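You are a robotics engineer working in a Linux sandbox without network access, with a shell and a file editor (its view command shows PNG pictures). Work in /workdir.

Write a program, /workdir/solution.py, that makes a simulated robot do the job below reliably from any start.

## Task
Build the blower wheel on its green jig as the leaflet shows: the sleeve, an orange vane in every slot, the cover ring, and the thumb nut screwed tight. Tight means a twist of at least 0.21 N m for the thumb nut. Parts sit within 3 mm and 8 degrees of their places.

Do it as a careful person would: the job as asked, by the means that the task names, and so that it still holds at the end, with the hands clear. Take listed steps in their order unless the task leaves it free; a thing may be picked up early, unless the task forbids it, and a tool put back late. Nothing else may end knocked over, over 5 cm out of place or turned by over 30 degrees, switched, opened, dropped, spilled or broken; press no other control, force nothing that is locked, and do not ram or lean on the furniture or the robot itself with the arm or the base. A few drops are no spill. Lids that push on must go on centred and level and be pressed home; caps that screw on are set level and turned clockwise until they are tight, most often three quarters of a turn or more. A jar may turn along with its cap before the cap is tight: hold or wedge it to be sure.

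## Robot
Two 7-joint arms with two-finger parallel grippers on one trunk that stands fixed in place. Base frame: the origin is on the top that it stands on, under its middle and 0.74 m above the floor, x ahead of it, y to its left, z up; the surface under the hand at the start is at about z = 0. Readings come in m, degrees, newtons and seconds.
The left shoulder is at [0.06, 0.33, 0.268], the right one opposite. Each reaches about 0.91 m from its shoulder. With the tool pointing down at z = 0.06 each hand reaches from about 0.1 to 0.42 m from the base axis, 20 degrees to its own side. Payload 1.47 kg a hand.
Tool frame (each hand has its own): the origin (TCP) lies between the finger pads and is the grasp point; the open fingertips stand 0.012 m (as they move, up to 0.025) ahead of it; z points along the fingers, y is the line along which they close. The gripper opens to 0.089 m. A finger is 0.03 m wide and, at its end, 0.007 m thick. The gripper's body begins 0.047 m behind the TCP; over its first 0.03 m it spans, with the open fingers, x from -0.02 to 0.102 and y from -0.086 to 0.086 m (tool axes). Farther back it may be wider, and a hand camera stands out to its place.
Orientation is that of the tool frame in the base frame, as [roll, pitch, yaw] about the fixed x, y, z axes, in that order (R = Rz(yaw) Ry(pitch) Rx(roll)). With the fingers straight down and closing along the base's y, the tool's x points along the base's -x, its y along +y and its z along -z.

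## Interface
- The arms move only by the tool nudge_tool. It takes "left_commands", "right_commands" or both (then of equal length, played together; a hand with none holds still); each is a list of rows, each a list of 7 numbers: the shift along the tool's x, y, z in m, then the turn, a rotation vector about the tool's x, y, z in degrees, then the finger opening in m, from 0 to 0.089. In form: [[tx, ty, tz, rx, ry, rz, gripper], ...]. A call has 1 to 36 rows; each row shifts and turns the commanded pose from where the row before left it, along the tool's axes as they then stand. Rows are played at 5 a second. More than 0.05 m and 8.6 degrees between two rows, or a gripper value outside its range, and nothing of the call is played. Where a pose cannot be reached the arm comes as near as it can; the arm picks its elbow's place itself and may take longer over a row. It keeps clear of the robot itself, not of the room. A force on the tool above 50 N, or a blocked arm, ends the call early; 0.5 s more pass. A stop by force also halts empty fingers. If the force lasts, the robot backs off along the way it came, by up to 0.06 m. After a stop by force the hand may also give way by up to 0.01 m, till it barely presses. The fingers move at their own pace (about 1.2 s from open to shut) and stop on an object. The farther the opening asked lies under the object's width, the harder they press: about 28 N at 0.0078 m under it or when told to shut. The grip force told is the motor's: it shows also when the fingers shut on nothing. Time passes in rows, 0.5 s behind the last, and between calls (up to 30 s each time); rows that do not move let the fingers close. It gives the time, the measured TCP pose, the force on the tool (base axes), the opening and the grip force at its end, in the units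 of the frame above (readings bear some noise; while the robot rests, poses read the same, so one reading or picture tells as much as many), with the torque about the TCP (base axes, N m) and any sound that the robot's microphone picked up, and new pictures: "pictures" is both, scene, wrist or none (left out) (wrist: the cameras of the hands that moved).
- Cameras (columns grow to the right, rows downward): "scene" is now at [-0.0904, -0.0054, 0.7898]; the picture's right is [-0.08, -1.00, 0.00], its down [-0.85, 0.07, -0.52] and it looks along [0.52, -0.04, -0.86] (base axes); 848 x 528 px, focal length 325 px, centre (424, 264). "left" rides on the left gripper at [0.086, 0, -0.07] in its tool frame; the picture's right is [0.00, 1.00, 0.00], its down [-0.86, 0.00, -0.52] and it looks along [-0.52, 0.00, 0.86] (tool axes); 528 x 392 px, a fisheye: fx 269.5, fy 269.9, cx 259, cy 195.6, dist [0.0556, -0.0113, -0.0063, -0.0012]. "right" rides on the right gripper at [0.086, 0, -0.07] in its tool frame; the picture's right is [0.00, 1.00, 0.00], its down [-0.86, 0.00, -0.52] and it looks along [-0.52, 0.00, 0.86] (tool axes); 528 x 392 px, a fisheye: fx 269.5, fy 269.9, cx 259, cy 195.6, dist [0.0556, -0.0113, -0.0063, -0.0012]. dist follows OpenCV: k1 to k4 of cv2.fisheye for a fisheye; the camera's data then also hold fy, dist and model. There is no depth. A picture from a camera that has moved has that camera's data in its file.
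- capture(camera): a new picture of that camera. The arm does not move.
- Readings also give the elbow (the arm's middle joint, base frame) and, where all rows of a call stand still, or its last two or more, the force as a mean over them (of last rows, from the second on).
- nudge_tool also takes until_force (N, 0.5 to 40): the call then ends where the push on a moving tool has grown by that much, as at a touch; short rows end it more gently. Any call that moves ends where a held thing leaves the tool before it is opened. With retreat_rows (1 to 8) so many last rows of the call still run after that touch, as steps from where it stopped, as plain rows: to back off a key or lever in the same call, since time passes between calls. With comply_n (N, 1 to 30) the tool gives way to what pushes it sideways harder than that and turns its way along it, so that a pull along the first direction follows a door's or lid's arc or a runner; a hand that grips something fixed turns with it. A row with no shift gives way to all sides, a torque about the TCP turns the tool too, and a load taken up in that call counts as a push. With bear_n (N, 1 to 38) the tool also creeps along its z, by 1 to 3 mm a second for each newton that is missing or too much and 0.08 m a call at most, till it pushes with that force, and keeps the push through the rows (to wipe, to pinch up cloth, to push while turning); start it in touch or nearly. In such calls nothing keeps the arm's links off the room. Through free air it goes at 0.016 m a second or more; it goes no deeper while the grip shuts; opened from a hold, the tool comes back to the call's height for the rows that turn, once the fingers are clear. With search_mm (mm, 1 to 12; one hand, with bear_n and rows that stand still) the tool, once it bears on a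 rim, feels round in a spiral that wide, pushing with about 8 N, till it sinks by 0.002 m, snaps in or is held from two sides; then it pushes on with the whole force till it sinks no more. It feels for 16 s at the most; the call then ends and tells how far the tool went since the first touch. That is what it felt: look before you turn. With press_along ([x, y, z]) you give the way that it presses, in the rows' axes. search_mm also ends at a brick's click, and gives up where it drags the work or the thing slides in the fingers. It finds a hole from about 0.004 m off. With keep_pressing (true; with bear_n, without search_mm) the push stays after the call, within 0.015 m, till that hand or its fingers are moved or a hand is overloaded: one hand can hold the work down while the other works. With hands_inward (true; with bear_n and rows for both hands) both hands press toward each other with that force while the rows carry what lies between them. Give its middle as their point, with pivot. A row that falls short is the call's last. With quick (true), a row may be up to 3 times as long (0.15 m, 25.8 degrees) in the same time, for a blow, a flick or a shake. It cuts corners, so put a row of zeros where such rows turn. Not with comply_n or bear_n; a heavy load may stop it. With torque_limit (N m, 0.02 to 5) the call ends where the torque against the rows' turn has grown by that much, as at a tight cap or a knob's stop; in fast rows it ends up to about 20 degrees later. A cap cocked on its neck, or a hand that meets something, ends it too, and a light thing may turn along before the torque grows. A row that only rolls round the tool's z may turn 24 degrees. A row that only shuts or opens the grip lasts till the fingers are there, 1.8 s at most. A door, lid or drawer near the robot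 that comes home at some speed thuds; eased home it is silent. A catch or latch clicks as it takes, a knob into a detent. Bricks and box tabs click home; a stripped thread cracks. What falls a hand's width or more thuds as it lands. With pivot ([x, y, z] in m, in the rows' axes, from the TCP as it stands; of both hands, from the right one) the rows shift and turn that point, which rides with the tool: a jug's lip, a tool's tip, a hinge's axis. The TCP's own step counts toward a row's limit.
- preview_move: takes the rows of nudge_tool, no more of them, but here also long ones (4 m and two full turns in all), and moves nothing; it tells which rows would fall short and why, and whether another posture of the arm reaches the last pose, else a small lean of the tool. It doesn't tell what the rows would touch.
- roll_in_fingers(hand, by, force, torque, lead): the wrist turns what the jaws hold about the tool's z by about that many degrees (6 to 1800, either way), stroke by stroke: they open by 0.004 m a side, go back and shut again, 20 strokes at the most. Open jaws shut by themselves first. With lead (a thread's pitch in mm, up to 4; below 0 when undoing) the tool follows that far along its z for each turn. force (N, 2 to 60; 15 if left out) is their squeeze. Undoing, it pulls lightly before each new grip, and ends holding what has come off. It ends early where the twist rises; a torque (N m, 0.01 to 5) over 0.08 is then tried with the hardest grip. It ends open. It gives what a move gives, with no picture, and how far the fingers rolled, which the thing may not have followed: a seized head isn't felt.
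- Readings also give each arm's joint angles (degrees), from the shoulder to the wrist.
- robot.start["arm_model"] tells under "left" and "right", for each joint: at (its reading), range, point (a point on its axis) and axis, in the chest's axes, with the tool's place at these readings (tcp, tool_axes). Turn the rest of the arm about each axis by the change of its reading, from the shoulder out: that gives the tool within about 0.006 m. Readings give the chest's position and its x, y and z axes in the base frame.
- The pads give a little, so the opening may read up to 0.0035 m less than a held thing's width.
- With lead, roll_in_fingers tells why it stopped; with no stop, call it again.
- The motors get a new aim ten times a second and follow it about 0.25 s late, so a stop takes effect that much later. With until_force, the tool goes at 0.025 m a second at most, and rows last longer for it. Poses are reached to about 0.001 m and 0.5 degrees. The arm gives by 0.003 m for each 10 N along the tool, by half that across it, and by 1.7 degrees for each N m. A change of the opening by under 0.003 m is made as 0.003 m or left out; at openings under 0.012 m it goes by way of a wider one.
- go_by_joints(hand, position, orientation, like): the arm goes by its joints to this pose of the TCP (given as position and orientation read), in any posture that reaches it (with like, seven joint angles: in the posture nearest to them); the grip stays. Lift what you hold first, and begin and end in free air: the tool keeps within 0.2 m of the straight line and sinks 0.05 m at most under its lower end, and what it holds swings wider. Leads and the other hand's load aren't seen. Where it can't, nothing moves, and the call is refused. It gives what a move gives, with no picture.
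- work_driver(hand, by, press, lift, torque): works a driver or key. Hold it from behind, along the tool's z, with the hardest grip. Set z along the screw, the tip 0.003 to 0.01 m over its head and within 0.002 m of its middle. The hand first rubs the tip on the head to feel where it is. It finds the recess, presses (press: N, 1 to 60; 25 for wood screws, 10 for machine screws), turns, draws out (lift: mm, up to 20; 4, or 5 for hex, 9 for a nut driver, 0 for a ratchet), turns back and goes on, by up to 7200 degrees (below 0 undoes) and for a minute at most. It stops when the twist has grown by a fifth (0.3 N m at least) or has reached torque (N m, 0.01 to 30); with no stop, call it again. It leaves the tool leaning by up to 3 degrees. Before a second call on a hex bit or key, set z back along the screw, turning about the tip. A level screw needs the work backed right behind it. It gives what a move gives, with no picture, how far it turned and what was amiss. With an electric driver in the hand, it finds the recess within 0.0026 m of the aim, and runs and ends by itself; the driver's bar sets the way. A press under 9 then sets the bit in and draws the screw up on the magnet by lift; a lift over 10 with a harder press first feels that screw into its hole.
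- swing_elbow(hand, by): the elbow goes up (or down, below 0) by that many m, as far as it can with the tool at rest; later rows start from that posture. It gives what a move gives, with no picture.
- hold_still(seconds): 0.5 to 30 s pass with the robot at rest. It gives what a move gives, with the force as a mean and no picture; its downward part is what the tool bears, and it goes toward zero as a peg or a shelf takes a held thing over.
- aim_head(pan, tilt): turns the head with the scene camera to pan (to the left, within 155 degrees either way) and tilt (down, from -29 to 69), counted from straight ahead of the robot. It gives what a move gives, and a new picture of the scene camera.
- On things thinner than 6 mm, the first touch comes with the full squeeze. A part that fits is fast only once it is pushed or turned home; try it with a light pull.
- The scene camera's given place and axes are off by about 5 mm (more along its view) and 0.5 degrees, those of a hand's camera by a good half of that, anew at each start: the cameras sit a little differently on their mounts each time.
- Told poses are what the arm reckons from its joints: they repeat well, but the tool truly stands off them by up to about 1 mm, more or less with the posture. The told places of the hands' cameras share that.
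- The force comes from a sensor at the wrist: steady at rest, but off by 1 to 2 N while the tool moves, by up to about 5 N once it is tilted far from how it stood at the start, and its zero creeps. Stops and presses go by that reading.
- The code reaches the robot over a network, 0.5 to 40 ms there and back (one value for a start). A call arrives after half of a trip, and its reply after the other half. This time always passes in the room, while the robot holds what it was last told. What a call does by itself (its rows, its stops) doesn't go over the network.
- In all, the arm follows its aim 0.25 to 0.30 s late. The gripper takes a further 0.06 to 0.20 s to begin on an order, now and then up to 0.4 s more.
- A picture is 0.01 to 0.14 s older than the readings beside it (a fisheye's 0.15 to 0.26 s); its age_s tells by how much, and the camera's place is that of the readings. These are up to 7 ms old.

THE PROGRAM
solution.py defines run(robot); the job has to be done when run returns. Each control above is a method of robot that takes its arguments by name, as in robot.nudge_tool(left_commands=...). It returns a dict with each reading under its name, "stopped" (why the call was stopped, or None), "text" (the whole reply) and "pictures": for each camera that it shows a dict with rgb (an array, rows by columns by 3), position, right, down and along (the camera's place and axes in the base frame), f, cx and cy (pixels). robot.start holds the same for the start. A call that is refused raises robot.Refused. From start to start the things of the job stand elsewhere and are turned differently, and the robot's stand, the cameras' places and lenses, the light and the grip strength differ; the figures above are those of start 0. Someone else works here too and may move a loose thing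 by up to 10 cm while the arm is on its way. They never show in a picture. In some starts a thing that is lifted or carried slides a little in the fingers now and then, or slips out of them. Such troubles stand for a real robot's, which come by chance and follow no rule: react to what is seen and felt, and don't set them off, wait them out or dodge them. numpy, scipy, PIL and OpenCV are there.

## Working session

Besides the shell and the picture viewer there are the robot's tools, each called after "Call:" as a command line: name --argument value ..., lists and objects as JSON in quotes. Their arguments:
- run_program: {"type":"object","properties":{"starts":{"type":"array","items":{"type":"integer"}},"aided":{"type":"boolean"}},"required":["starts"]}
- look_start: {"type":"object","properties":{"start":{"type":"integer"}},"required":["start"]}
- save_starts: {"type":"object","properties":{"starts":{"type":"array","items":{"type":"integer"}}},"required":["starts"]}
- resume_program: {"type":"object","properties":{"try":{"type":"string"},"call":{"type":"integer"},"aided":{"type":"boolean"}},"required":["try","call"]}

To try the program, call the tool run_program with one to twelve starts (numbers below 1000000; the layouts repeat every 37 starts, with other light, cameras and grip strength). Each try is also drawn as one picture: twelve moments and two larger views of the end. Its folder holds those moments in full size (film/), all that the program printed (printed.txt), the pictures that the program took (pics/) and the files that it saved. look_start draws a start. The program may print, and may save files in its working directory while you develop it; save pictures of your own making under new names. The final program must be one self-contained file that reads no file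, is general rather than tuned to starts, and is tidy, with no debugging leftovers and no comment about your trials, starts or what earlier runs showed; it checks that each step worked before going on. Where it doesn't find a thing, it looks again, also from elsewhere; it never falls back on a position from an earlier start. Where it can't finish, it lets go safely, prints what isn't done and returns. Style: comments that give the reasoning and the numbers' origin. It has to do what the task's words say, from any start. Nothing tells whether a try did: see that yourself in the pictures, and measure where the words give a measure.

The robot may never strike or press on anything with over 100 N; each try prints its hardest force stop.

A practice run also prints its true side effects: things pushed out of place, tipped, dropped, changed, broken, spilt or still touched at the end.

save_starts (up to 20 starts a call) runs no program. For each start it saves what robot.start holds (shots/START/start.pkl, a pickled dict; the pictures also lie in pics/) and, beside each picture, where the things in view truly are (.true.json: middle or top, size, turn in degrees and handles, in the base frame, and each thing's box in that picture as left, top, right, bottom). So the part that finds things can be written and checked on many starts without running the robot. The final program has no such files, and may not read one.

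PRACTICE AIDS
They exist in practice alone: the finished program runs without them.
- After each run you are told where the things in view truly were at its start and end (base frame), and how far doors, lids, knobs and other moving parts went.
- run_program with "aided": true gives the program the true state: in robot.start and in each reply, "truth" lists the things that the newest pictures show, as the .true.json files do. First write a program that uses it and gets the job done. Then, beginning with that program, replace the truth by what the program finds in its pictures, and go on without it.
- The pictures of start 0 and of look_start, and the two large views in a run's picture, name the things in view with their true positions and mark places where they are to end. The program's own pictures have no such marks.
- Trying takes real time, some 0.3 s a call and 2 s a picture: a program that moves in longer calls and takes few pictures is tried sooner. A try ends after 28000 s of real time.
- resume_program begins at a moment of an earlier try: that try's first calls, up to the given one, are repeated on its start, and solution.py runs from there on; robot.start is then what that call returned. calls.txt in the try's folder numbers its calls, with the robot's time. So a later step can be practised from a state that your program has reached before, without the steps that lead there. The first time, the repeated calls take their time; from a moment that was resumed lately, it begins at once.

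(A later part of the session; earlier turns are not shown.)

```bash
cd /workdir; python3 dev/rep.py 013; for s in 8 9 11; do echo == $s; grep -B7 TROUBLE runs/013_start$s/log.txt | cut -c1-260; done; echo == 7;  grep -E "corner|VANE|searched" runs/013_start7/log.txt | tail -8;  grep -B3 -A3 "VANE [78]" runs/013_start7/log.txt | cut -c1-200
```

```text
3: [h0.0] L53.7 L-0.4 v v v v v v v v v v v v [h0.4] L12.2 L0.1 [h-0.2] L7.7 R3.4 R0.7 R!0.2
5: [h-0.5] L53.9 L-0.4 v v v v6 s v5 s v7 s v7 s v6 s v v v v [h-0.0] L-0.1 [h0.3] L7.5 R3.9 R1.0 R!0.8
6: [h-0.5] L0.0 v v v v v6 s v v-1 v v6 s v v v [h-0.1] L0.2 [h-0.3] L7.1 R4.2 R1.4 R!0.6
7: [h0.3] L54.2 L-0.4 v6 s v v v c(-0.4,-2.4) v v c(-0.4,-2.4) v v7 s v v6 s v6 s2 v7 s [h-0.1] L-0.1 [h-0.6] L7.4 R4.9 R0.7 R!-1.3
8: [h-0.2] L0.3 v v v2 v v7 s v v v7 s v7 s v7 s v c(0.2,-14.2) v [h-0.3] L11.8 L0.0 <TROUBLE a move was cut short (the arm fell short)>
9: [h-0.2] L53.6 L-0.3 v v v v6 s v v v6 s v6 s v6 s v v v [h0.2] L11.7 L0.4 <TROUBLE a move was cut short (stopped in row 29 (right hand): the arm was blocked (arm nea>
10: [h1.7 fit0.7] L2.2 v v v v v v v v v v v v [h0.3] L0.1 <lost thumb> [h-0.2] L7.2 R4.1 R1.6 R!0.7
11: [h-0.2] L-0.3 <TROUBLE a move was cut short (stopped in row 3 (right hand): the held thing left the tool;>
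12: [h-0.1] L-0.5 v v v v v v v v v v6 s v v6 s [h-0.4] L11.4 L-0.8 [h0.1] L11.9 L7.1 R3.6 R-0.7 R!-1.4
13: [h0.2] L53.6 L-0.3 v6 s v v v v v v v6 s v v v6 s v6 s [h0.6] L0.3 [h0.1] L7.4 R3.4 R-0.4 R!-1.2
== 8
  195 look down
   sight thumb nut [ 118.75 -258.65   14.  ] [ 0.4 -0.4  0. ] 0.9 0.78
  196 t=378 p=[ 123.5 -250.8   31.5] y=60 l=20 e=[ 0.3  0.2 -0. ] F=[ 0.3 -0.7 -0.1] T=[ 0.04  0.05 -0.02] op=0.0285 q7=29.6 
  197 look gripped
   held [-2.6  -0.25 19.59] [-2.62  0.66 19.59] [0.75, 0.75] spoke 0.0
  198 t=380 p=[ 122.8 -251.6   41.7] y=60 l=20 e=[-0.2 -0.4  0.1] F=[ 0.3 -0.4 -0.8] T=[ 0.04  0.06 -0.02] op=0.0285 q7=29.0 
  199 t=381 p=[ 123.  -252.2  154. ] y=26 l=20 e=[-159.4  -30.8   21.5] F=[ 0.3 -0.7 -0.8] T=[ 0.08  0.06 -0.03] op=0.0285 q7=30.7 
TROUBLE a move was cut short (the arm fell short)
== 9
   left 11.7
  184 t=366 p=[ 223.5 -175.4   97.7] y=-13 l=0 e=[ -1.9  -0.4 -11.3] F=[ 1.6 -0.7  0.7] T=[0.09 0.04 0.01] op=0.0205 q7=89.1 stopped in row 2 (right hand): it sank and bears again, or is held from two sides; the commanded pose is now the measured one
   left 0.4 moved [-1.38 -0.24  0.4 ]
  185 look seated
  186 t=367 p=[ 223.5 -175.4   97.7] y=-13 l=0 e=[0. 0. 0.] F=[ 0.  -0.3  0.1] T=[0.06 0.01 0.  ] op=0.0335 q7=89.1 
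  187 t=368 p=[ 223.4 -175.3  159.8] y=-13 l=0 e=[-0.1  0.1 -0.2] F=[-0.2  0.1 -0.2] T=[ 0.02 -0.02  0.  ] op=0.0335 q7=88.3 
  188 t=374 p=[ 111.1 -198.2  159.8] y=150 l=26 e=[ 6.7 18.1 67.8] F=[-0.2 -0.5 -0.2] T=[ 0.08 -0.02  0.04] op=0.049 q7=-21.5 stopped in row 29 (right hand): the arm was blocked (arm near the robot's body); the commanded pose is now the measured one
TROUBLE a move was cut short (stopped in row 29 (right hand): the arm was blocked (arm near the robot's body); the commanded pose is now the measured one)
== 11
  35 t=78 p=[ 273.5 -176.   160.3] y=36 l=0 e=[-0.6 -0.8  0.3] F=[0.2 0.3 0. ] T=[-0.05  0.02 -0.01] op=0.0299 q7=-8.1 
  36 t=81 p=[ 233.1 -390.    82.8] y=0 l=0 e=[-0.7 -0.4 -0.7] F=[0.2 0.2 0.3] T=[-0.05  0.04  0.  ] op=0.0239 q7=5.0 
  37 t=83 p=[ 233.9 -389.9   58.6] y=0 l=0 e=[ 0.1 -0.3  0.1] F=[0.5 0.1 0.1] T=[-0.01  0.07  0.01] op=0.0239 q7=15.3 
  38 t=85 p=[ 233.9 -389.8   58.5] y=0 l=0 e=[ 0.1 -0.1 -0. ] F=[ 0.1  0.4 -0.1] T=[-0.02  0.03  0.  ] op=0.0021 q7=15.3 
  39 look vgrip
  40 t=86 p=[ 233.8 -390.    71.1] y=0 l=0 e=[ 0.  -0.4  0.6] F=[ 0.1  0.1 -0.1] T=[-0.03  0.   -0.01] op=0.0029 q7=14.5 
  41 t=87 p=[ 236.2 -390.7  157.7] y=-55 l=0 e=[ -38.4 -157.4   66.2] F=[-0.1  0.1 -0.1] T=[-0.04  0.    0.  ] op=0.0 q7=14.9 stopped in row 3 (right hand): the held thing left the tool; the commanded pose is now the measured one
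TROUBLE a move was cut short (stopped in row 3 (right hand): the held thing left the tool; the commanded pose is now the measured one)
== 7
   VANE 6 left 5.9 lean 8
   searched [-0.73 -0.95  0.51]
   corner [-0.0001 -0.0014] [ 5.85  0.   51.41]
   VANE 7 left 6.5 lean 14
   searched [1.53 3.54 1.78]
   corner [-0.0005 -0.0003] [ 6.59  0.   51.32]
   VANE 8 left 7.01 lean 14
   searched [-0.04  2.37 -0.  ]
   corner [-0.0001 -0.0014] [ 5.85  0.   51.41]
   local [-0.53  0.28  0.  ] 0.275
  155 t=325 p=[178.7 -98.4  82.8] y=65 l=14 e=[ 0.6 -0.4 11.5] F=[ 0.  -0.2  0.5] T=[ 0.01  0.01 -0.01] op=0.002 q7=28.0 stopped in row 12 (right hand): the force on the tool changed by as much as was
   VANE 7 left 6.5 lean 14
  156 t=331 p=[181.7 -98.6  74.2] y=65 l=14 e=[ 3.  -0.2 -8.6] F=[-0.1 -0.1  0.4] T=[0.   0.02 0.  ] op=0.002 q7=26.7 stopped in row 2 (right hand): it sank and bears again, or is held from two sides;
   searched [1.53 3.54 1.78]
  157 t=332 p=[181.8 -98.6  74.1] y=65 l=14 e=[ 0.1  0.  -0.1] F=[ 0.1  0.1 -0.3] T=[-0.02  0.02  0.  ] op=0.012 q7=26.7 
--
   corner [-0.0005 -0.0003] [ 6.59  0.   51.32]
   local [-0.47  0.39  0.  ] 0.26666666666666666
  167 t=352 p=[ 196.6 -119.1   83.4] y=95 l=14 e=[ 0.8  0.4 12. ] F=[-0.1 -0.3  0.7] T=[0.01 0.   0.  ] op=0.002 q7=6.4 stopped in row 12 (right hand): the force on the tool changed by as much as was 
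   VANE 8 left 7.01 lean 14
  168 t=356 p=[ 198.2 -119.3   76.4] y=95 l=14 e=[ 1.6 -0.2 -7. ] F=[-0.1 -0.1  0.9] T=[-0.02  0.02 -0.01] op=0.002 q7=6.2 stopped in row 2 (right hand): it sank and bears again, or is held from two s
   searched [-0.04  2.37 -0.  ]
  169 t=357 p=[ 198.2 -119.3   76.4] y=95 l=14 e=[0. 0. 0.] F=[-0.4 -0.1 -0.4] T=[-0.03  0.01 -0.01] op=0.012 q7=6.2 
```

```bash
cd /workdir; cat dev/build.sh; cat dev/p1_vision.py
```

```text
#!/bin/bash
cd /workdir
cat dev/p1_vision.py dev/p2_motion.py dev/p3_job.py > solution.py
if [ "$1" = final ]; then sed -i '/# dev$/d' solution.py; fi
python3 -m py_compile solution.py && (python3 -m pyflakes solution.py 2>/dev/null; wc -l solution.py)
"""Build the blower wheel on its jig: sleeve, twelve vanes, cover ring, thumb nut.

The right arm does the work and its hand camera does the measuring. The camera's mount is
first calibrated on the wheel's disc. Every part is looked at just before it is gripped,
looked at again in the fingers, and lowered by feel; its seat is checked by depth and by eye.
Lengths are in m, angles in degrees, places in the base frame (the table is z = 0).
"""
from dataclasses import dataclass

import cv2
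import numpy as np
from scipy.optimize import least_squares, minimize
from scipy.spatial.transform import Rotation
import pickle, time  # dev
np.set_printoptions(suppress=True, linewidth=200, precision=4)  # dev
LOG = open('log.txt', 'w', buffering=1)  # dev
def log(*a): print(*a, file=LOG)  # dev
def mm(v): return np.round(np.asarray(v, float) * 1000, 2)  # dev
CALLS = [0]  # dev
class Counted:  # dev
    def __init__(s, r): s._r = r  # dev
    def __getattr__(s, n):  # dev
        a = getattr(s._r, n)  # dev
        if n in ('start', 'Refused'): return a  # dev
        def f(**k): CALLS[0] += 1; return a(**k)  # dev
        return f  # dev
def save(reply, b, tag):  # dev
    log(f'  {CALLS[0]} look', tag)  # dev
    d = dict(tag=tag, place=b.hand.felt_place, axes=b.hand.felt_axes, mount=b.mount, disc=b.disc, turn=b.turn, truth=reply.get('truth'))  # dev
    p = dict(reply['pictures']['right']); d['png'] = cv2.imencode('.png', p.pop('rgb'))[1]; d['pic'] = p  # dev
    pickle.dump(d, open(f'm{CALLS[0]:03d}.pkl', 'wb'))  # dev

# The kit's sizes, measured in hand camera pictures and by touch.
DISC_RADIUS, DISC_TOP = 0.075, 0.025
SPINDLE_TOP = 0.097
SLOTS, SLOT_RADIUS, SLOT_SLANT = 12, 0.058, 35.0  # slant: against the disc's radius
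POCKET_TOP = 0.032  # each slot is a raised pocket with a 1.2 mm chamfer all round
VANE_WIDTH, VANE_THICK, VANE_HEIGHT = 0.026, 0.002, 0.042
RACK_FLOOR, RACK_TOP = 0.006, 0.014
RACK_PITCH = 0.056, 0.038  # three pockets along the vanes' width, four across
LEAFLET_WIDTH, LEAFLET_HEIGHT, LEAFLET_RUN, LEAFLET_DEPTH = 0.42, 0.265, 0.134, 0.193


@dataclass(frozen=True)
class Part:
    """A part with a bore that goes onto the spindle."""
    name: str
    radius: float  # of the round top that the fingers take
    height: float
    seat: float  # height of its foot in the finished wheel
    hold: float  # how far the fingertips reach down past its top


SLEEVE = Part("sleeve", 0.009, 0.042, DISC_TOP, 0.020)
RING = Part("cover ring", 0.011, 0.017, DISC_TOP + 0.042, 0.012)
NUT = Part("thumb nut", 0.0145, 0.014, DISC_TOP + 0.042 + 0.017, 0.011)
BORE = 0.0043  # radius; the spindle's is 0.004
RING_INNER, RING_OUTER, RING_PLATE = 0.050, 0.075, 0.003

# The part of the table where the kit can lie: x from, x to, y from, y to.
BENCH = (-0.02, 0.58, -0.62, 0.28)
UP = np.array([0.0, 0.0, 1.0])


def heading(angle):
    """Level unit vectors at these angles from the base's x."""
    a = np.radians(angle)
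    return np.stack([np.cos(a), np.sin(a), np.zeros_like(a)], -1)


def bearing(v):
    return float(np.degrees(np.arctan2(v[1], v[0])))


def wrap(angle, period=360.0):
    return (angle + period / 2) % period - period / 2


def at_height(p, z):
    return np.array([p[0], p[1], z], float)


def apart(a, b):
    return float(np.hypot(a[0] - b[0], a[1] - b[1]))


# ------------------------------------------------------------------ seeing

class View:
    """One picture with its camera's geometry and the colour maps made from it."""

    def __init__(self, picture, mount=None):
        self.told_origin = np.array(picture["position"], float)
        axes = np.column_stack([picture["right"], picture["down"], picture["along"]])
        self.told_axes = Rotation.from_matrix(axes).as_matrix()
        self.focal = np.array([picture["f"], picture.get("fy", picture["f"])])
        self.centre = np.array([picture["cx"], picture["cy"]])
        self.dist = picture["dist"] if picture.get("model") == "fisheye" else None
        self.set_mount(np.zeros(6) if mount is None else mount)

        # Most of any picture is grey (table, walls, robot), which tells the colour cast.
        rgb = np.asarray(picture["rgb"], np.float32)
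        flat = rgb[::4, ::4].reshape(-1, 3)
        grey = flat[(np.ptp(flat, axis=1) < 0.25 * flat[:, 1]) & (flat[:, 1] > 50)]
        if len(grey):
            rgb = rgb / np.median(grey / grey[:, 1:2], axis=0)
        r, g, b = np.moveaxis(rgb, -1, 0)
        self.light = (r + g) / 2  # the parts are warm, the table is bluish
        self.warmth, self.redness = r - b, r - g
        # Typical colours: vane (140, 65, 25), nut (160, 120, 30), jig (45, 100, 60).
        self.orange = np.float32((r - g > 0.34 * r) & (r - b > 0.58 * r) & (g - b > 0.1 * r) & (r > 35))
        self.yellow = np.float32((r - g < 0.36 * r) & (g - b > 0.32 * r) & (r > g) & (r > 40))
        self.green = np.float32((g - r > 0.25 * g) & (g - b > 0.2 * g) & (g > 25))

    def set_mount(self, mount):
        """Correct the told pose by a shift and a rotation vector in the camera's own axes."""
        self.origin = self.told_origin + self.told_axes @ mount[:3]
        self.axes = self.told_axes @ Rotation.from_rotvec(mount[3:]).as_matrix()

    def _stretch(self, angle):
        return np.polyval([*self.dist[::-1], 1.0], angle ** 2)

    def pixels(self, points):
        q = (np.asarray(points, float) - self.origin) @ self.axes
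        if self.dist is None:
            return q[..., :2] / np.maximum(q[..., 2:], 1e-6) * self.focal + self.centre
        off = np.hypot(q[..., 0], q[..., 1]) + 1e-12
        angle = np.minimum(np.arctan2(off, q[..., 2]), 1.35)  # the lens model ends there
        return q[..., :2] * (angle * self._stretch(angle) / off)[..., None] * self.focal + self.centre

    def rays(self, pixels):
        m = (np.asarray(pixels, float) - self.centre) / self.focal
        if self.dist is None:
            return np.concatenate([m, np.ones_like(m[..., :1])], -1) @ self.axes.T
        off = np.hypot(m[..., 0], m[..., 1]) + 1e-12
        angle = off
        for _ in range(10):
            angle = off / self._stretch(angle)
        q = np.concatenate([m * (np.sin(angle) / off)[..., None], np.cos(angle)[..., None]], -1)
        return q @ self.axes.T

    def on_plane(self, pixels, point, normal=UP):
        rays = self.rays(pixels)
        return self.origin + rays * (((point - self.origin) @ normal) / (rays @ normal))[..., None]

    def sample(self, image, points, outside=0.0):
        """Values of one of the colour maps where these points show."""
        uv = self.pixels(points).astype(np.float32)
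        grid = uv.reshape(-1, uv.shape[-2], 2)
        values = cv2.remap(image, grid[..., 0], grid[..., 1], cv2.INTER_LINEAR, borderValue=outside)
        return values.reshape(uv.shape[:-1])


def level_grid(area, z, step):
    x, y = np.meshgrid(np.arange(area[0], area[1], step), np.arange(area[2], area[3], step), indexing="ij")
    return np.stack([x, y, np.full_like(x, z)], -1)


def square(p, half):
    return p[0] - half, p[0] + half, p[1] - half, p[1] + half


def shifted(image, step, radius, count=12):
    """Copies of a top view, each read this far off in one of several directions."""
    size = image.shape[::-1]
    return np.array([cv2.warpAffine(image, np.float32([[1, 0, -dy], [0, 1, -dx]]), size)
                     for dx, dy, _ in heading(np.arange(count) * 360 / count) * radius / step])


def peaks(score, grid, least, spacing, most=6):
    score, found = score.copy(), []
    while len(found) < most and score.max() > least:
        i = np.unravel_index(score.argmax(), score.shape)
        found.append((float(score[i]), grid[i]))
        score[np.linalg.norm(grid - grid[i], axis=-1) < spacing] = -np.inf
    return found


def spot_jig(view):
    """The jig's middle to about a centimetre: a green collar round something that is not."""
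    step = 0.003
    grid = level_grid(BENCH, 0.012, step)
    green = view.sample(view.green, grid)
    collar = shifted(cv2.dilate(green, np.ones((3, 3))), step, 0.079, 36).mean(0)
    score = collar - shifted(green, step, 0.05).mean(0)
    found = peaks(cv2.GaussianBlur(score, (0, 0), 1), grid, 0.3, 0.1, 1)
    return found[0][1] if found else None


def spot_part(view, part, area=BENCH):
    """Places where the part may stand, best first: rings brighter than their inside and outside."""
    if part is RING:
        z, step, radii, least = RING_PLATE, 0.003, (0.040, 0.062, 0.084), 0.25
    elif part is NUT:
        z, step, radii, least = part.height, 0.0015, (0.0, 0.0095, 0.024), 0.4
    else:
        z, step, radii, least = part.height, 0.001, (0.001, 0.0066, 0.0125), 0.06
    grid = level_grid(area, z, step)
    light = np.log(view.sample(view.light, grid, 255.0) + 15)
    image = view.sample(view.yellow, grid) if part is NUT else light
    inner, band, outer = (shifted(image, step, r) for r in radii)
    if part is NUT:
        # A nut printed on the leaflet has paper round it, which is brighter than the nut.
        paper = np.median(shifted(light, step, radii[2]) - shifted(light, step, radii[1]), axis=0) > 0.35
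        score = cv2.GaussianBlur(band.mean(0) - outer.mean(0), (0, 0), 1) - paper
    else:
        # Spokes, glints and neighbours may spoil a few directions, the ring's more than the sleeve's.
        score = np.sort(np.minimum(band - inner, band - outer), axis=0)[4 if part is RING else 1]
    return [(s, at_height(p, part.height)) for s, p in peaks(score, grid, least, 2 * radii[1])]


def edge_offsets(profiles, offsets, blur=2.5):
    """Where each row of values falls most steeply, and by how much it falls there."""
    smooth = cv2.GaussianBlur(np.float32(profiles), (0, 1), blur)
    fall = -np.gradient(smooth, axis=1)
    best = np.clip(np.nan_to_num(fall[:, 2:-2]).argmax(1) + 2, 2, len(offsets) - 3)
    rows = np.arange(len(fall))
    a, b, c = (fall[rows, best + k] for k in (-1, 0, 1))
    fine = np.clip(0.5 * (a - c) / np.minimum(a - 2 * b + c, -1e-6), -1, 1)
    return offsets[best] + fine * (offsets[1] - offsets[0]), b * blur * 2.5


def circle_edge(view, image, centre, radius, reach, sign=1, axes=np.eye(3), count=60):
    """Points on a circle's edge where the image falls (sign 1) or rises (-1) outward."""
    spokes = heading(np.arange(count) * 360 / count) @ axes.T
    offsets = np.linspace(-reach, reach, 41)
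    profiles = view.sample(image, centre + spokes[:, None] * (radius + offsets)[:, None], np.nan)
    found, fall = edge_offsets(sign * profiles, offsets)
    good = np.isfinite(profiles).all(1) & (fall > 0.3 * np.percentile(np.nan_to_num(fall), 75)) & (fall > 2)
    return (centre + spokes * (radius + found)[:, None])[good]


def fit_circles(view, centre, circles, axes=np.eye(3)):
    """Fit circles (image, height over centre, radius, sign) that share one axis.

    Returns the middle and, for each circle, the share of it that lies where it should.
    """
    centre, shares = np.array(centre, float), []
    for reach, slack in ((0.0025, 0.0006), (0.002, 0.0003), (0.0015, 0.0002)):
        edges = [(circle_edge(view, image, centre + axes[:, 2] * dz, radius, reach, sign, axes) - centre) @ axes
                 for image, dz, radius, sign in circles]
        if sum(map(len, edges)) < 20:
            return centre, [0.0] * len(circles)

        def misses(shift):
            return [np.linalg.norm(e[:, :2] - shift, axis=1) - c[2] for e, c in zip(edges, circles)]

        shift = least_squares(lambda s: np.concatenate(misses(s)) / slack, [0.0, 0.0],
                              loss="cauchy", x_scale=0.001).x
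        shares = [float((abs(m) < 0.0006).sum() / 60) for m in misses(shift)]
        centre = centre + axes[:, :2] @ shift
    return centre, shares


def measure_top(view, part, guess, within=0.010, axes=np.eye(3)):
    """The middle of the part's top face near the guess, and how well its bore and its outline fit.

    The dark bore shows against any background; the outline does not.
    """
    step = 0.0005
    grid = guess + level_grid(square((0, 0), within + 0.008), 0.0, step) @ axes.T
    light = np.log(view.sample(view.light, grid, 255.0) + 15)
    score = np.sort(shifted(light, step, 0.0064), axis=0)[1] - shifted(light, step, 0.0022).mean(0)
    score[np.linalg.norm(grid - guess, axis=-1) > within] = 0
    if score.max() < 0.15:
        return guess, 0.0, 0.0
    outline = view.warmth if part is NUT else view.light
    centre, shares = fit_circles(view, grid.reshape(-1, 3)[score.argmax()],
                                 [(view.light, 0, BORE, -1), (outline, 0, part.radius, 1)], axes)
    return centre, *shares


def spoke_angle(view, centre):
    """Direction of one of the ring's three spokes; centre is the middle of its plate."""
    angles = np.arange(0.0, 360.0)
    points = centre + heading(angles)[:, None] * np.linspace(0.028, 0.045, 8)[:, None]
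    light = view.sample(view.light, points).mean(1)
    folded = np.median(light.reshape(3, 120), axis=0)
    return bearing((np.maximum(folded - np.percentile(folded, 80), 0) @ heading(3 * angles[:120]))) / 3


def slot_pose(centre, turn, k):
    """Middle of slot k's floor and the direction of its length."""
    angle = turn + 360 / SLOTS * k
    return at_height(centre, DISC_TOP) + SLOT_RADIUS * heading(angle), angle + SLOT_SLANT


def slot_profiles(view, centre, turn, k, along, across):
    middle, direction = slot_pose(centre, turn, k)
    # The dark mouth of a slot lies under its chamfer.
    points = (at_height(middle, POCKET_TOP - 0.001) + heading(direction) * along[:, None, None]
              + heading(direction + 90) * across[:, None])
    return points, view.sample(view.light, points, np.nan)


def disc_turn(view, centre):
    """How the ring of slots is turned, to about half a degree: where it lies darkest."""
    turns = np.arange(-15, 15, 0.5)
    along, across = np.linspace(-0.011, 0.011, 8), np.array([-0.0023, 0.0, 0.0023])
    darkness = [np.nanmean([slot_profiles(view, centre, t, k, along, across)[1] @ [1, -2, 1] for k in range(SLOTS)])
                for t in turns]
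    return float(turns[np.argmax(darkness)])


def slot_marks(view, centre, turn, slots):
    """(slot, pixel) pairs on the dark middle lines of those slots that show well."""
    marks = []
    across = np.linspace(-0.004, 0.004, 81)
    kernel = np.where(abs(across) < 0.0012, -1.0, 0.0) + np.where(abs(abs(across) - 0.0018) < 0.0006, 1.0, 0.0)
    for k in slots:
        middle, direction = slot_pose(centre, turn, k)
        sight = view.origin - middle
        if abs(sight @ heading(direction + 90)) > 0.5 * sight[2]:
            continue  # seen too much from the side, where a lit wall shifts the dark line
        for half in (-0.0065, 0.0065):
            points, light = slot_profiles(view, centre, turn, k, half + np.linspace(-0.004, 0.004, 9), across)
            profile = light.mean(0)
            if not np.isfinite(profile).all():
                continue
            response = np.convolve(profile - profile.mean(), kernel, "same")[25:56]
            i = int(response.argmax())
            if 0 < i < 30 and profile[25 + i] < 0.75 * np.percentile(profile, 80):
                marks.append((k, view.pixels(points[4, 25 + i])))
    return marks


def fit_disc(views, centre, turn, mount, slots=range(SLOTS), calibrate=False):
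    """Fit the disc's rim and slots in these views; with calibrate, the camera's mount too.

    Returns the middle, the turn, the mount and the share of rim points that fit.
    """
    x = np.r_[centre[:2], np.radians(turn), mount]
    free = np.arange(9 if calibrate else 3)
    prior = np.r_[x[:3], np.zeros(6)]
    # The mount is said to be off by some 3 mm and 0.3 degrees; a known disc stays within 1 mm.
    spread = np.r_[(0.02, 0.02, 0.1) if calibrate else (0.001, 0.001, 0.01), [0.004] * 3, [0.006] * 3]
    share = 0.0
    for reach in (0.012, 0.005, 0.002, 0.002) if calibrate else (0.003, 0.002):
        seen = []
        for view in views:
            view.set_mount(x[3:])
            rim = circle_edge(view, view.light, at_height(x, DISC_TOP), DISC_RADIUS, reach, count=120)
            marks = slot_marks(view, x[:2], np.degrees(x[2]), slots) if reach < 0.003 else []
            seen.append((view, view.pixels(rim), marks))

        def misses(values):
            x[free] = values
            rims, lines = [], [np.zeros(0)]
            for view, rim, marks in seen:
                view.set_mount(x[3:])
                rims.append(np.linalg.norm(view.on_plane(rim, DISC_TOP * UP)[:, :2] - x[:2], axis=1) - DISC_RADIUS)
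                if marks:
                    angles = np.degrees(x[2]) + 360 / SLOTS * np.array([k for k, _ in marks])
                    points = view.on_plane(np.array([uv for _, uv in marks]), (POCKET_TOP - 0.001) * UP)
                    off = points - at_height(x, 0) - SLOT_RADIUS * heading(angles)
                    lines.append((off * heading(angles + SLOT_SLANT + 90)).sum(1))
            return np.concatenate(rims), np.concatenate(lines)

        def costs(values):
            # Stray points count ever less; neighbouring points err together, hence the 0.3.
            off = np.concatenate(misses(values)) / (reach / 10)
            return np.r_[0.3 * np.sign(off) * np.sqrt(np.log1p(off ** 2)), ((x - prior) / spread)[free]]

        fit = least_squares(costs, x[free].copy(), x_scale=0.001)
        share = float((abs(misses(fit.x)[0]) < 0.0005).sum() / (120 * len(views)))
        if calibrate and reach == 0.005:
            x[2] = prior[2] = np.radians(disc_turn(views[0], x[:2]))
    return at_height(x, DISC_TOP), float(np.degrees(x[2])), x[3:], share


def rack_feet(pose):
    """Middles of the vanes' feet in a rack at this x, y and direction."""
    along, across = np.meshgrid(RACK_PITCH[0] * np.arange(-1, 2), RACK_PITCH[1] * np.arange(-1.5, 2))
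    return (at_height(pose, RACK_FLOOR) + along.reshape(-1, 1) * heading(pose[2])
            + across.reshape(-1, 1) * heading(pose[2] + 90))


def vane_shows(view, foot, direction):
    """How much of an upright vane's upper half is orange there (0 to 1); nan outside the picture."""
    face = (foot + np.linspace(0.022, VANE_HEIGHT - 0.003, 6)[:, None, None] * UP
            + np.linspace(-0.010, 0.010, 7)[:, None] * heading(direction))
    return float(view.sample(view.orange, face, np.nan).mean())


def vane_contrast(view, feet, direction):
    """How much redder the picture is just inside the upright vanes' outlines than just outside."""
    u, n = heading(direction), heading(direction + 90)
    sight = feet + 0.03 * UP - view.origin
    facing, ahead = np.sign(sight @ n)[:, None], np.sign(sight @ u)[:, None]
    steps = np.linspace(-1, 1, 5)[:, None, None]
    # The outline runs along the far top edge and two diagonally opposite upright edges.
    corner = VANE_WIDTH / 2 * ahead * u - VANE_THICK / 2 * facing * n
    edges = [(feet + VANE_HEIGHT * UP + VANE_THICK / 2 * facing * n + 0.010 * steps * u, u, UP)]
    edges += [(feet + end * corner + (0.027 + 0.011 * steps) * UP, UP, end * corner) for end in (1, -1)]
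    total = 0.0
    for points, run, outward in edges:
        normal = np.cross(sight, run)
        normal *= np.sign((normal * outward).sum(1, keepdims=True)) / np.linalg.norm(normal, axis=1, keepdims=True)
        margin = normal * np.linalg.norm(sight, axis=1, keepdims=True) * 1.2 / view.focal[0]
        fall = view.sample(view.redness, points - margin, np.nan) - view.sample(view.redness, points + margin, np.nan)
        # Seen edge on, a vane is a mere line.
        total += np.nansum(fall * (abs(sight @ n) > 0.2 * np.linalg.norm(sight, axis=1)))
    return total


def fit_rack(views, free):
    """x, y and direction of the rack, or None; free(points) tells where on the table it can be."""
    step = 0.002
    grid = level_grid(BENCH, 0.0, step)
    heights = np.linspace(RACK_TOP + 0.004, RACK_FLOOR + VANE_HEIGHT - 0.003, 5)
    # Over a vane's foot it is orange at every height.
    solid = sum(np.min([view.sample(view.orange, grid + z * UP) for z in heights], axis=0) for view in views)
    solid = cv2.GaussianBlur(np.float32(solid * free(grid)), (0, 0), 1)
    best = (0.0, None)
    for direction in range(-90, 90, 3):
        points = rack_feet((0, 0, direction))[:, None] + np.linspace(-0.01, 0.01, 5)[:, None] * heading(direction)
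        kernel = np.zeros((101, 101), np.float32)
        kernel[tuple(np.round(points[..., :2].reshape(-1, 2) / step).astype(int).T + 50)] = 1
        score = cv2.filter2D(solid, -1, kernel, borderType=cv2.BORDER_CONSTANT)
        if score.max() > best[0]:
            best = (score.max(), np.r_[grid.reshape(-1, 3)[score.argmax(), :2], direction])
    if best[0] < 2:
        return None
    return minimize(lambda p: -sum(vane_contrast(view, rack_feet(p), p[2]) for view in views), best[1],
                    method="Nelder-Mead", options={"initial_simplex": best[1] + np.r_[[[0, 0, 0]], np.diag([0.002, 0.002, 1.5])],
                                                   "xatol": 1e-4, "maxfev": 120}).x


def vane_corner(view, corner, axes):
    """How far a held vane's near lower corner lies from where it is expected, along the tool's y and z.

    The camera sees the vane edge on, as a red stripe that ends at that corner.
    """
    across, down = np.linspace(-0.004, 0.004, 41), np.linspace(-0.016, 0.024, 161)
    image = view.sample(view.redness, corner + across[:, None, None] * axes[:, 1] + down[:, None] * axes[:, 2])
    stripe = image[:, down < -0.008].mean(1)
    stripe = stripe - np.percentile(stripe, 20)
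    if stripe.max() < 10:
        return None
    y = np.average(across, weights=np.maximum(stripe - stripe.max() / 2, 0))
    return np.array([y, edge_offsets(image[None, abs(across - y) < 0.0012].mean(1), down, blur=3)[0][0]])


def fit_leaflet(views, jig):
    """Middle of the leaflet's front foot and the direction it leans to, or None.

    It is a bright sheet behind the jig, so its outline is laid where inside outshines outside.
    """
    half = LEAFLET_WIDTH / 2
    t = np.linspace(0.02, 0.98, 30)
    # Points along the foot and the lower part of both sides: across, share of the way up.
    border = np.r_[np.c_[(2 * t - 1) * half, 0 * t], np.c_[0 * t + half, t / 2], np.c_[0 * t - half, t / 2]]
    inward = np.repeat([[0, 1 / 0.3], [-1, 0], [1, 0]], len(t), axis=0)
    logs = [np.log(view.light + 15) for view in views]

    def contrast(poses, margin):
        poses = np.atleast_2d(poses)
        rise = heading(poses[:, 2]) * LEAFLET_RUN + LEAFLET_HEIGHT * UP
        total = 0.0
        for view, image in zip(views, logs):
            inside, outside = (view.sample(image, (poses * [1, 1, 0])[:, None] + b[:, 1:] * rise[:, None]
                                           + b[:, :1] * heading(poses[:, 2] + 90)[:, None], np.nan)
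                               for b in (border + inward * margin, border - inward * margin))
            total = total + np.clip(np.nan_to_num(inside - outside), -0.6, 0.6).mean(1)
        return total

    poses = np.array([(x, y, a) for x in np.arange(jig[0] + 0.10, jig[0] + 0.33, 0.01)
                      for y in np.arange(jig[1] - 0.2, jig[1] + 0.2, 0.0125) for a in range(-20, 21, 4)])
    best = poses[contrast(poses, 0.012).argmax()]
    fit = minimize(lambda p: -(contrast(p, 0.003) + contrast(p, 0.008))[0] / 2, best, method="Nelder-Mead",
                   options={"initial_simplex": best + np.r_[[[0, 0, 0]], np.diag([0.006, 0.008, 2])], "maxfev": 120})
    log('leaflet', fit.x, -fit.fun)  # dev
    return (at_height(fit.x, 0.0), float(fit.x[2])) if -fit.fun > 0.25 else None
```

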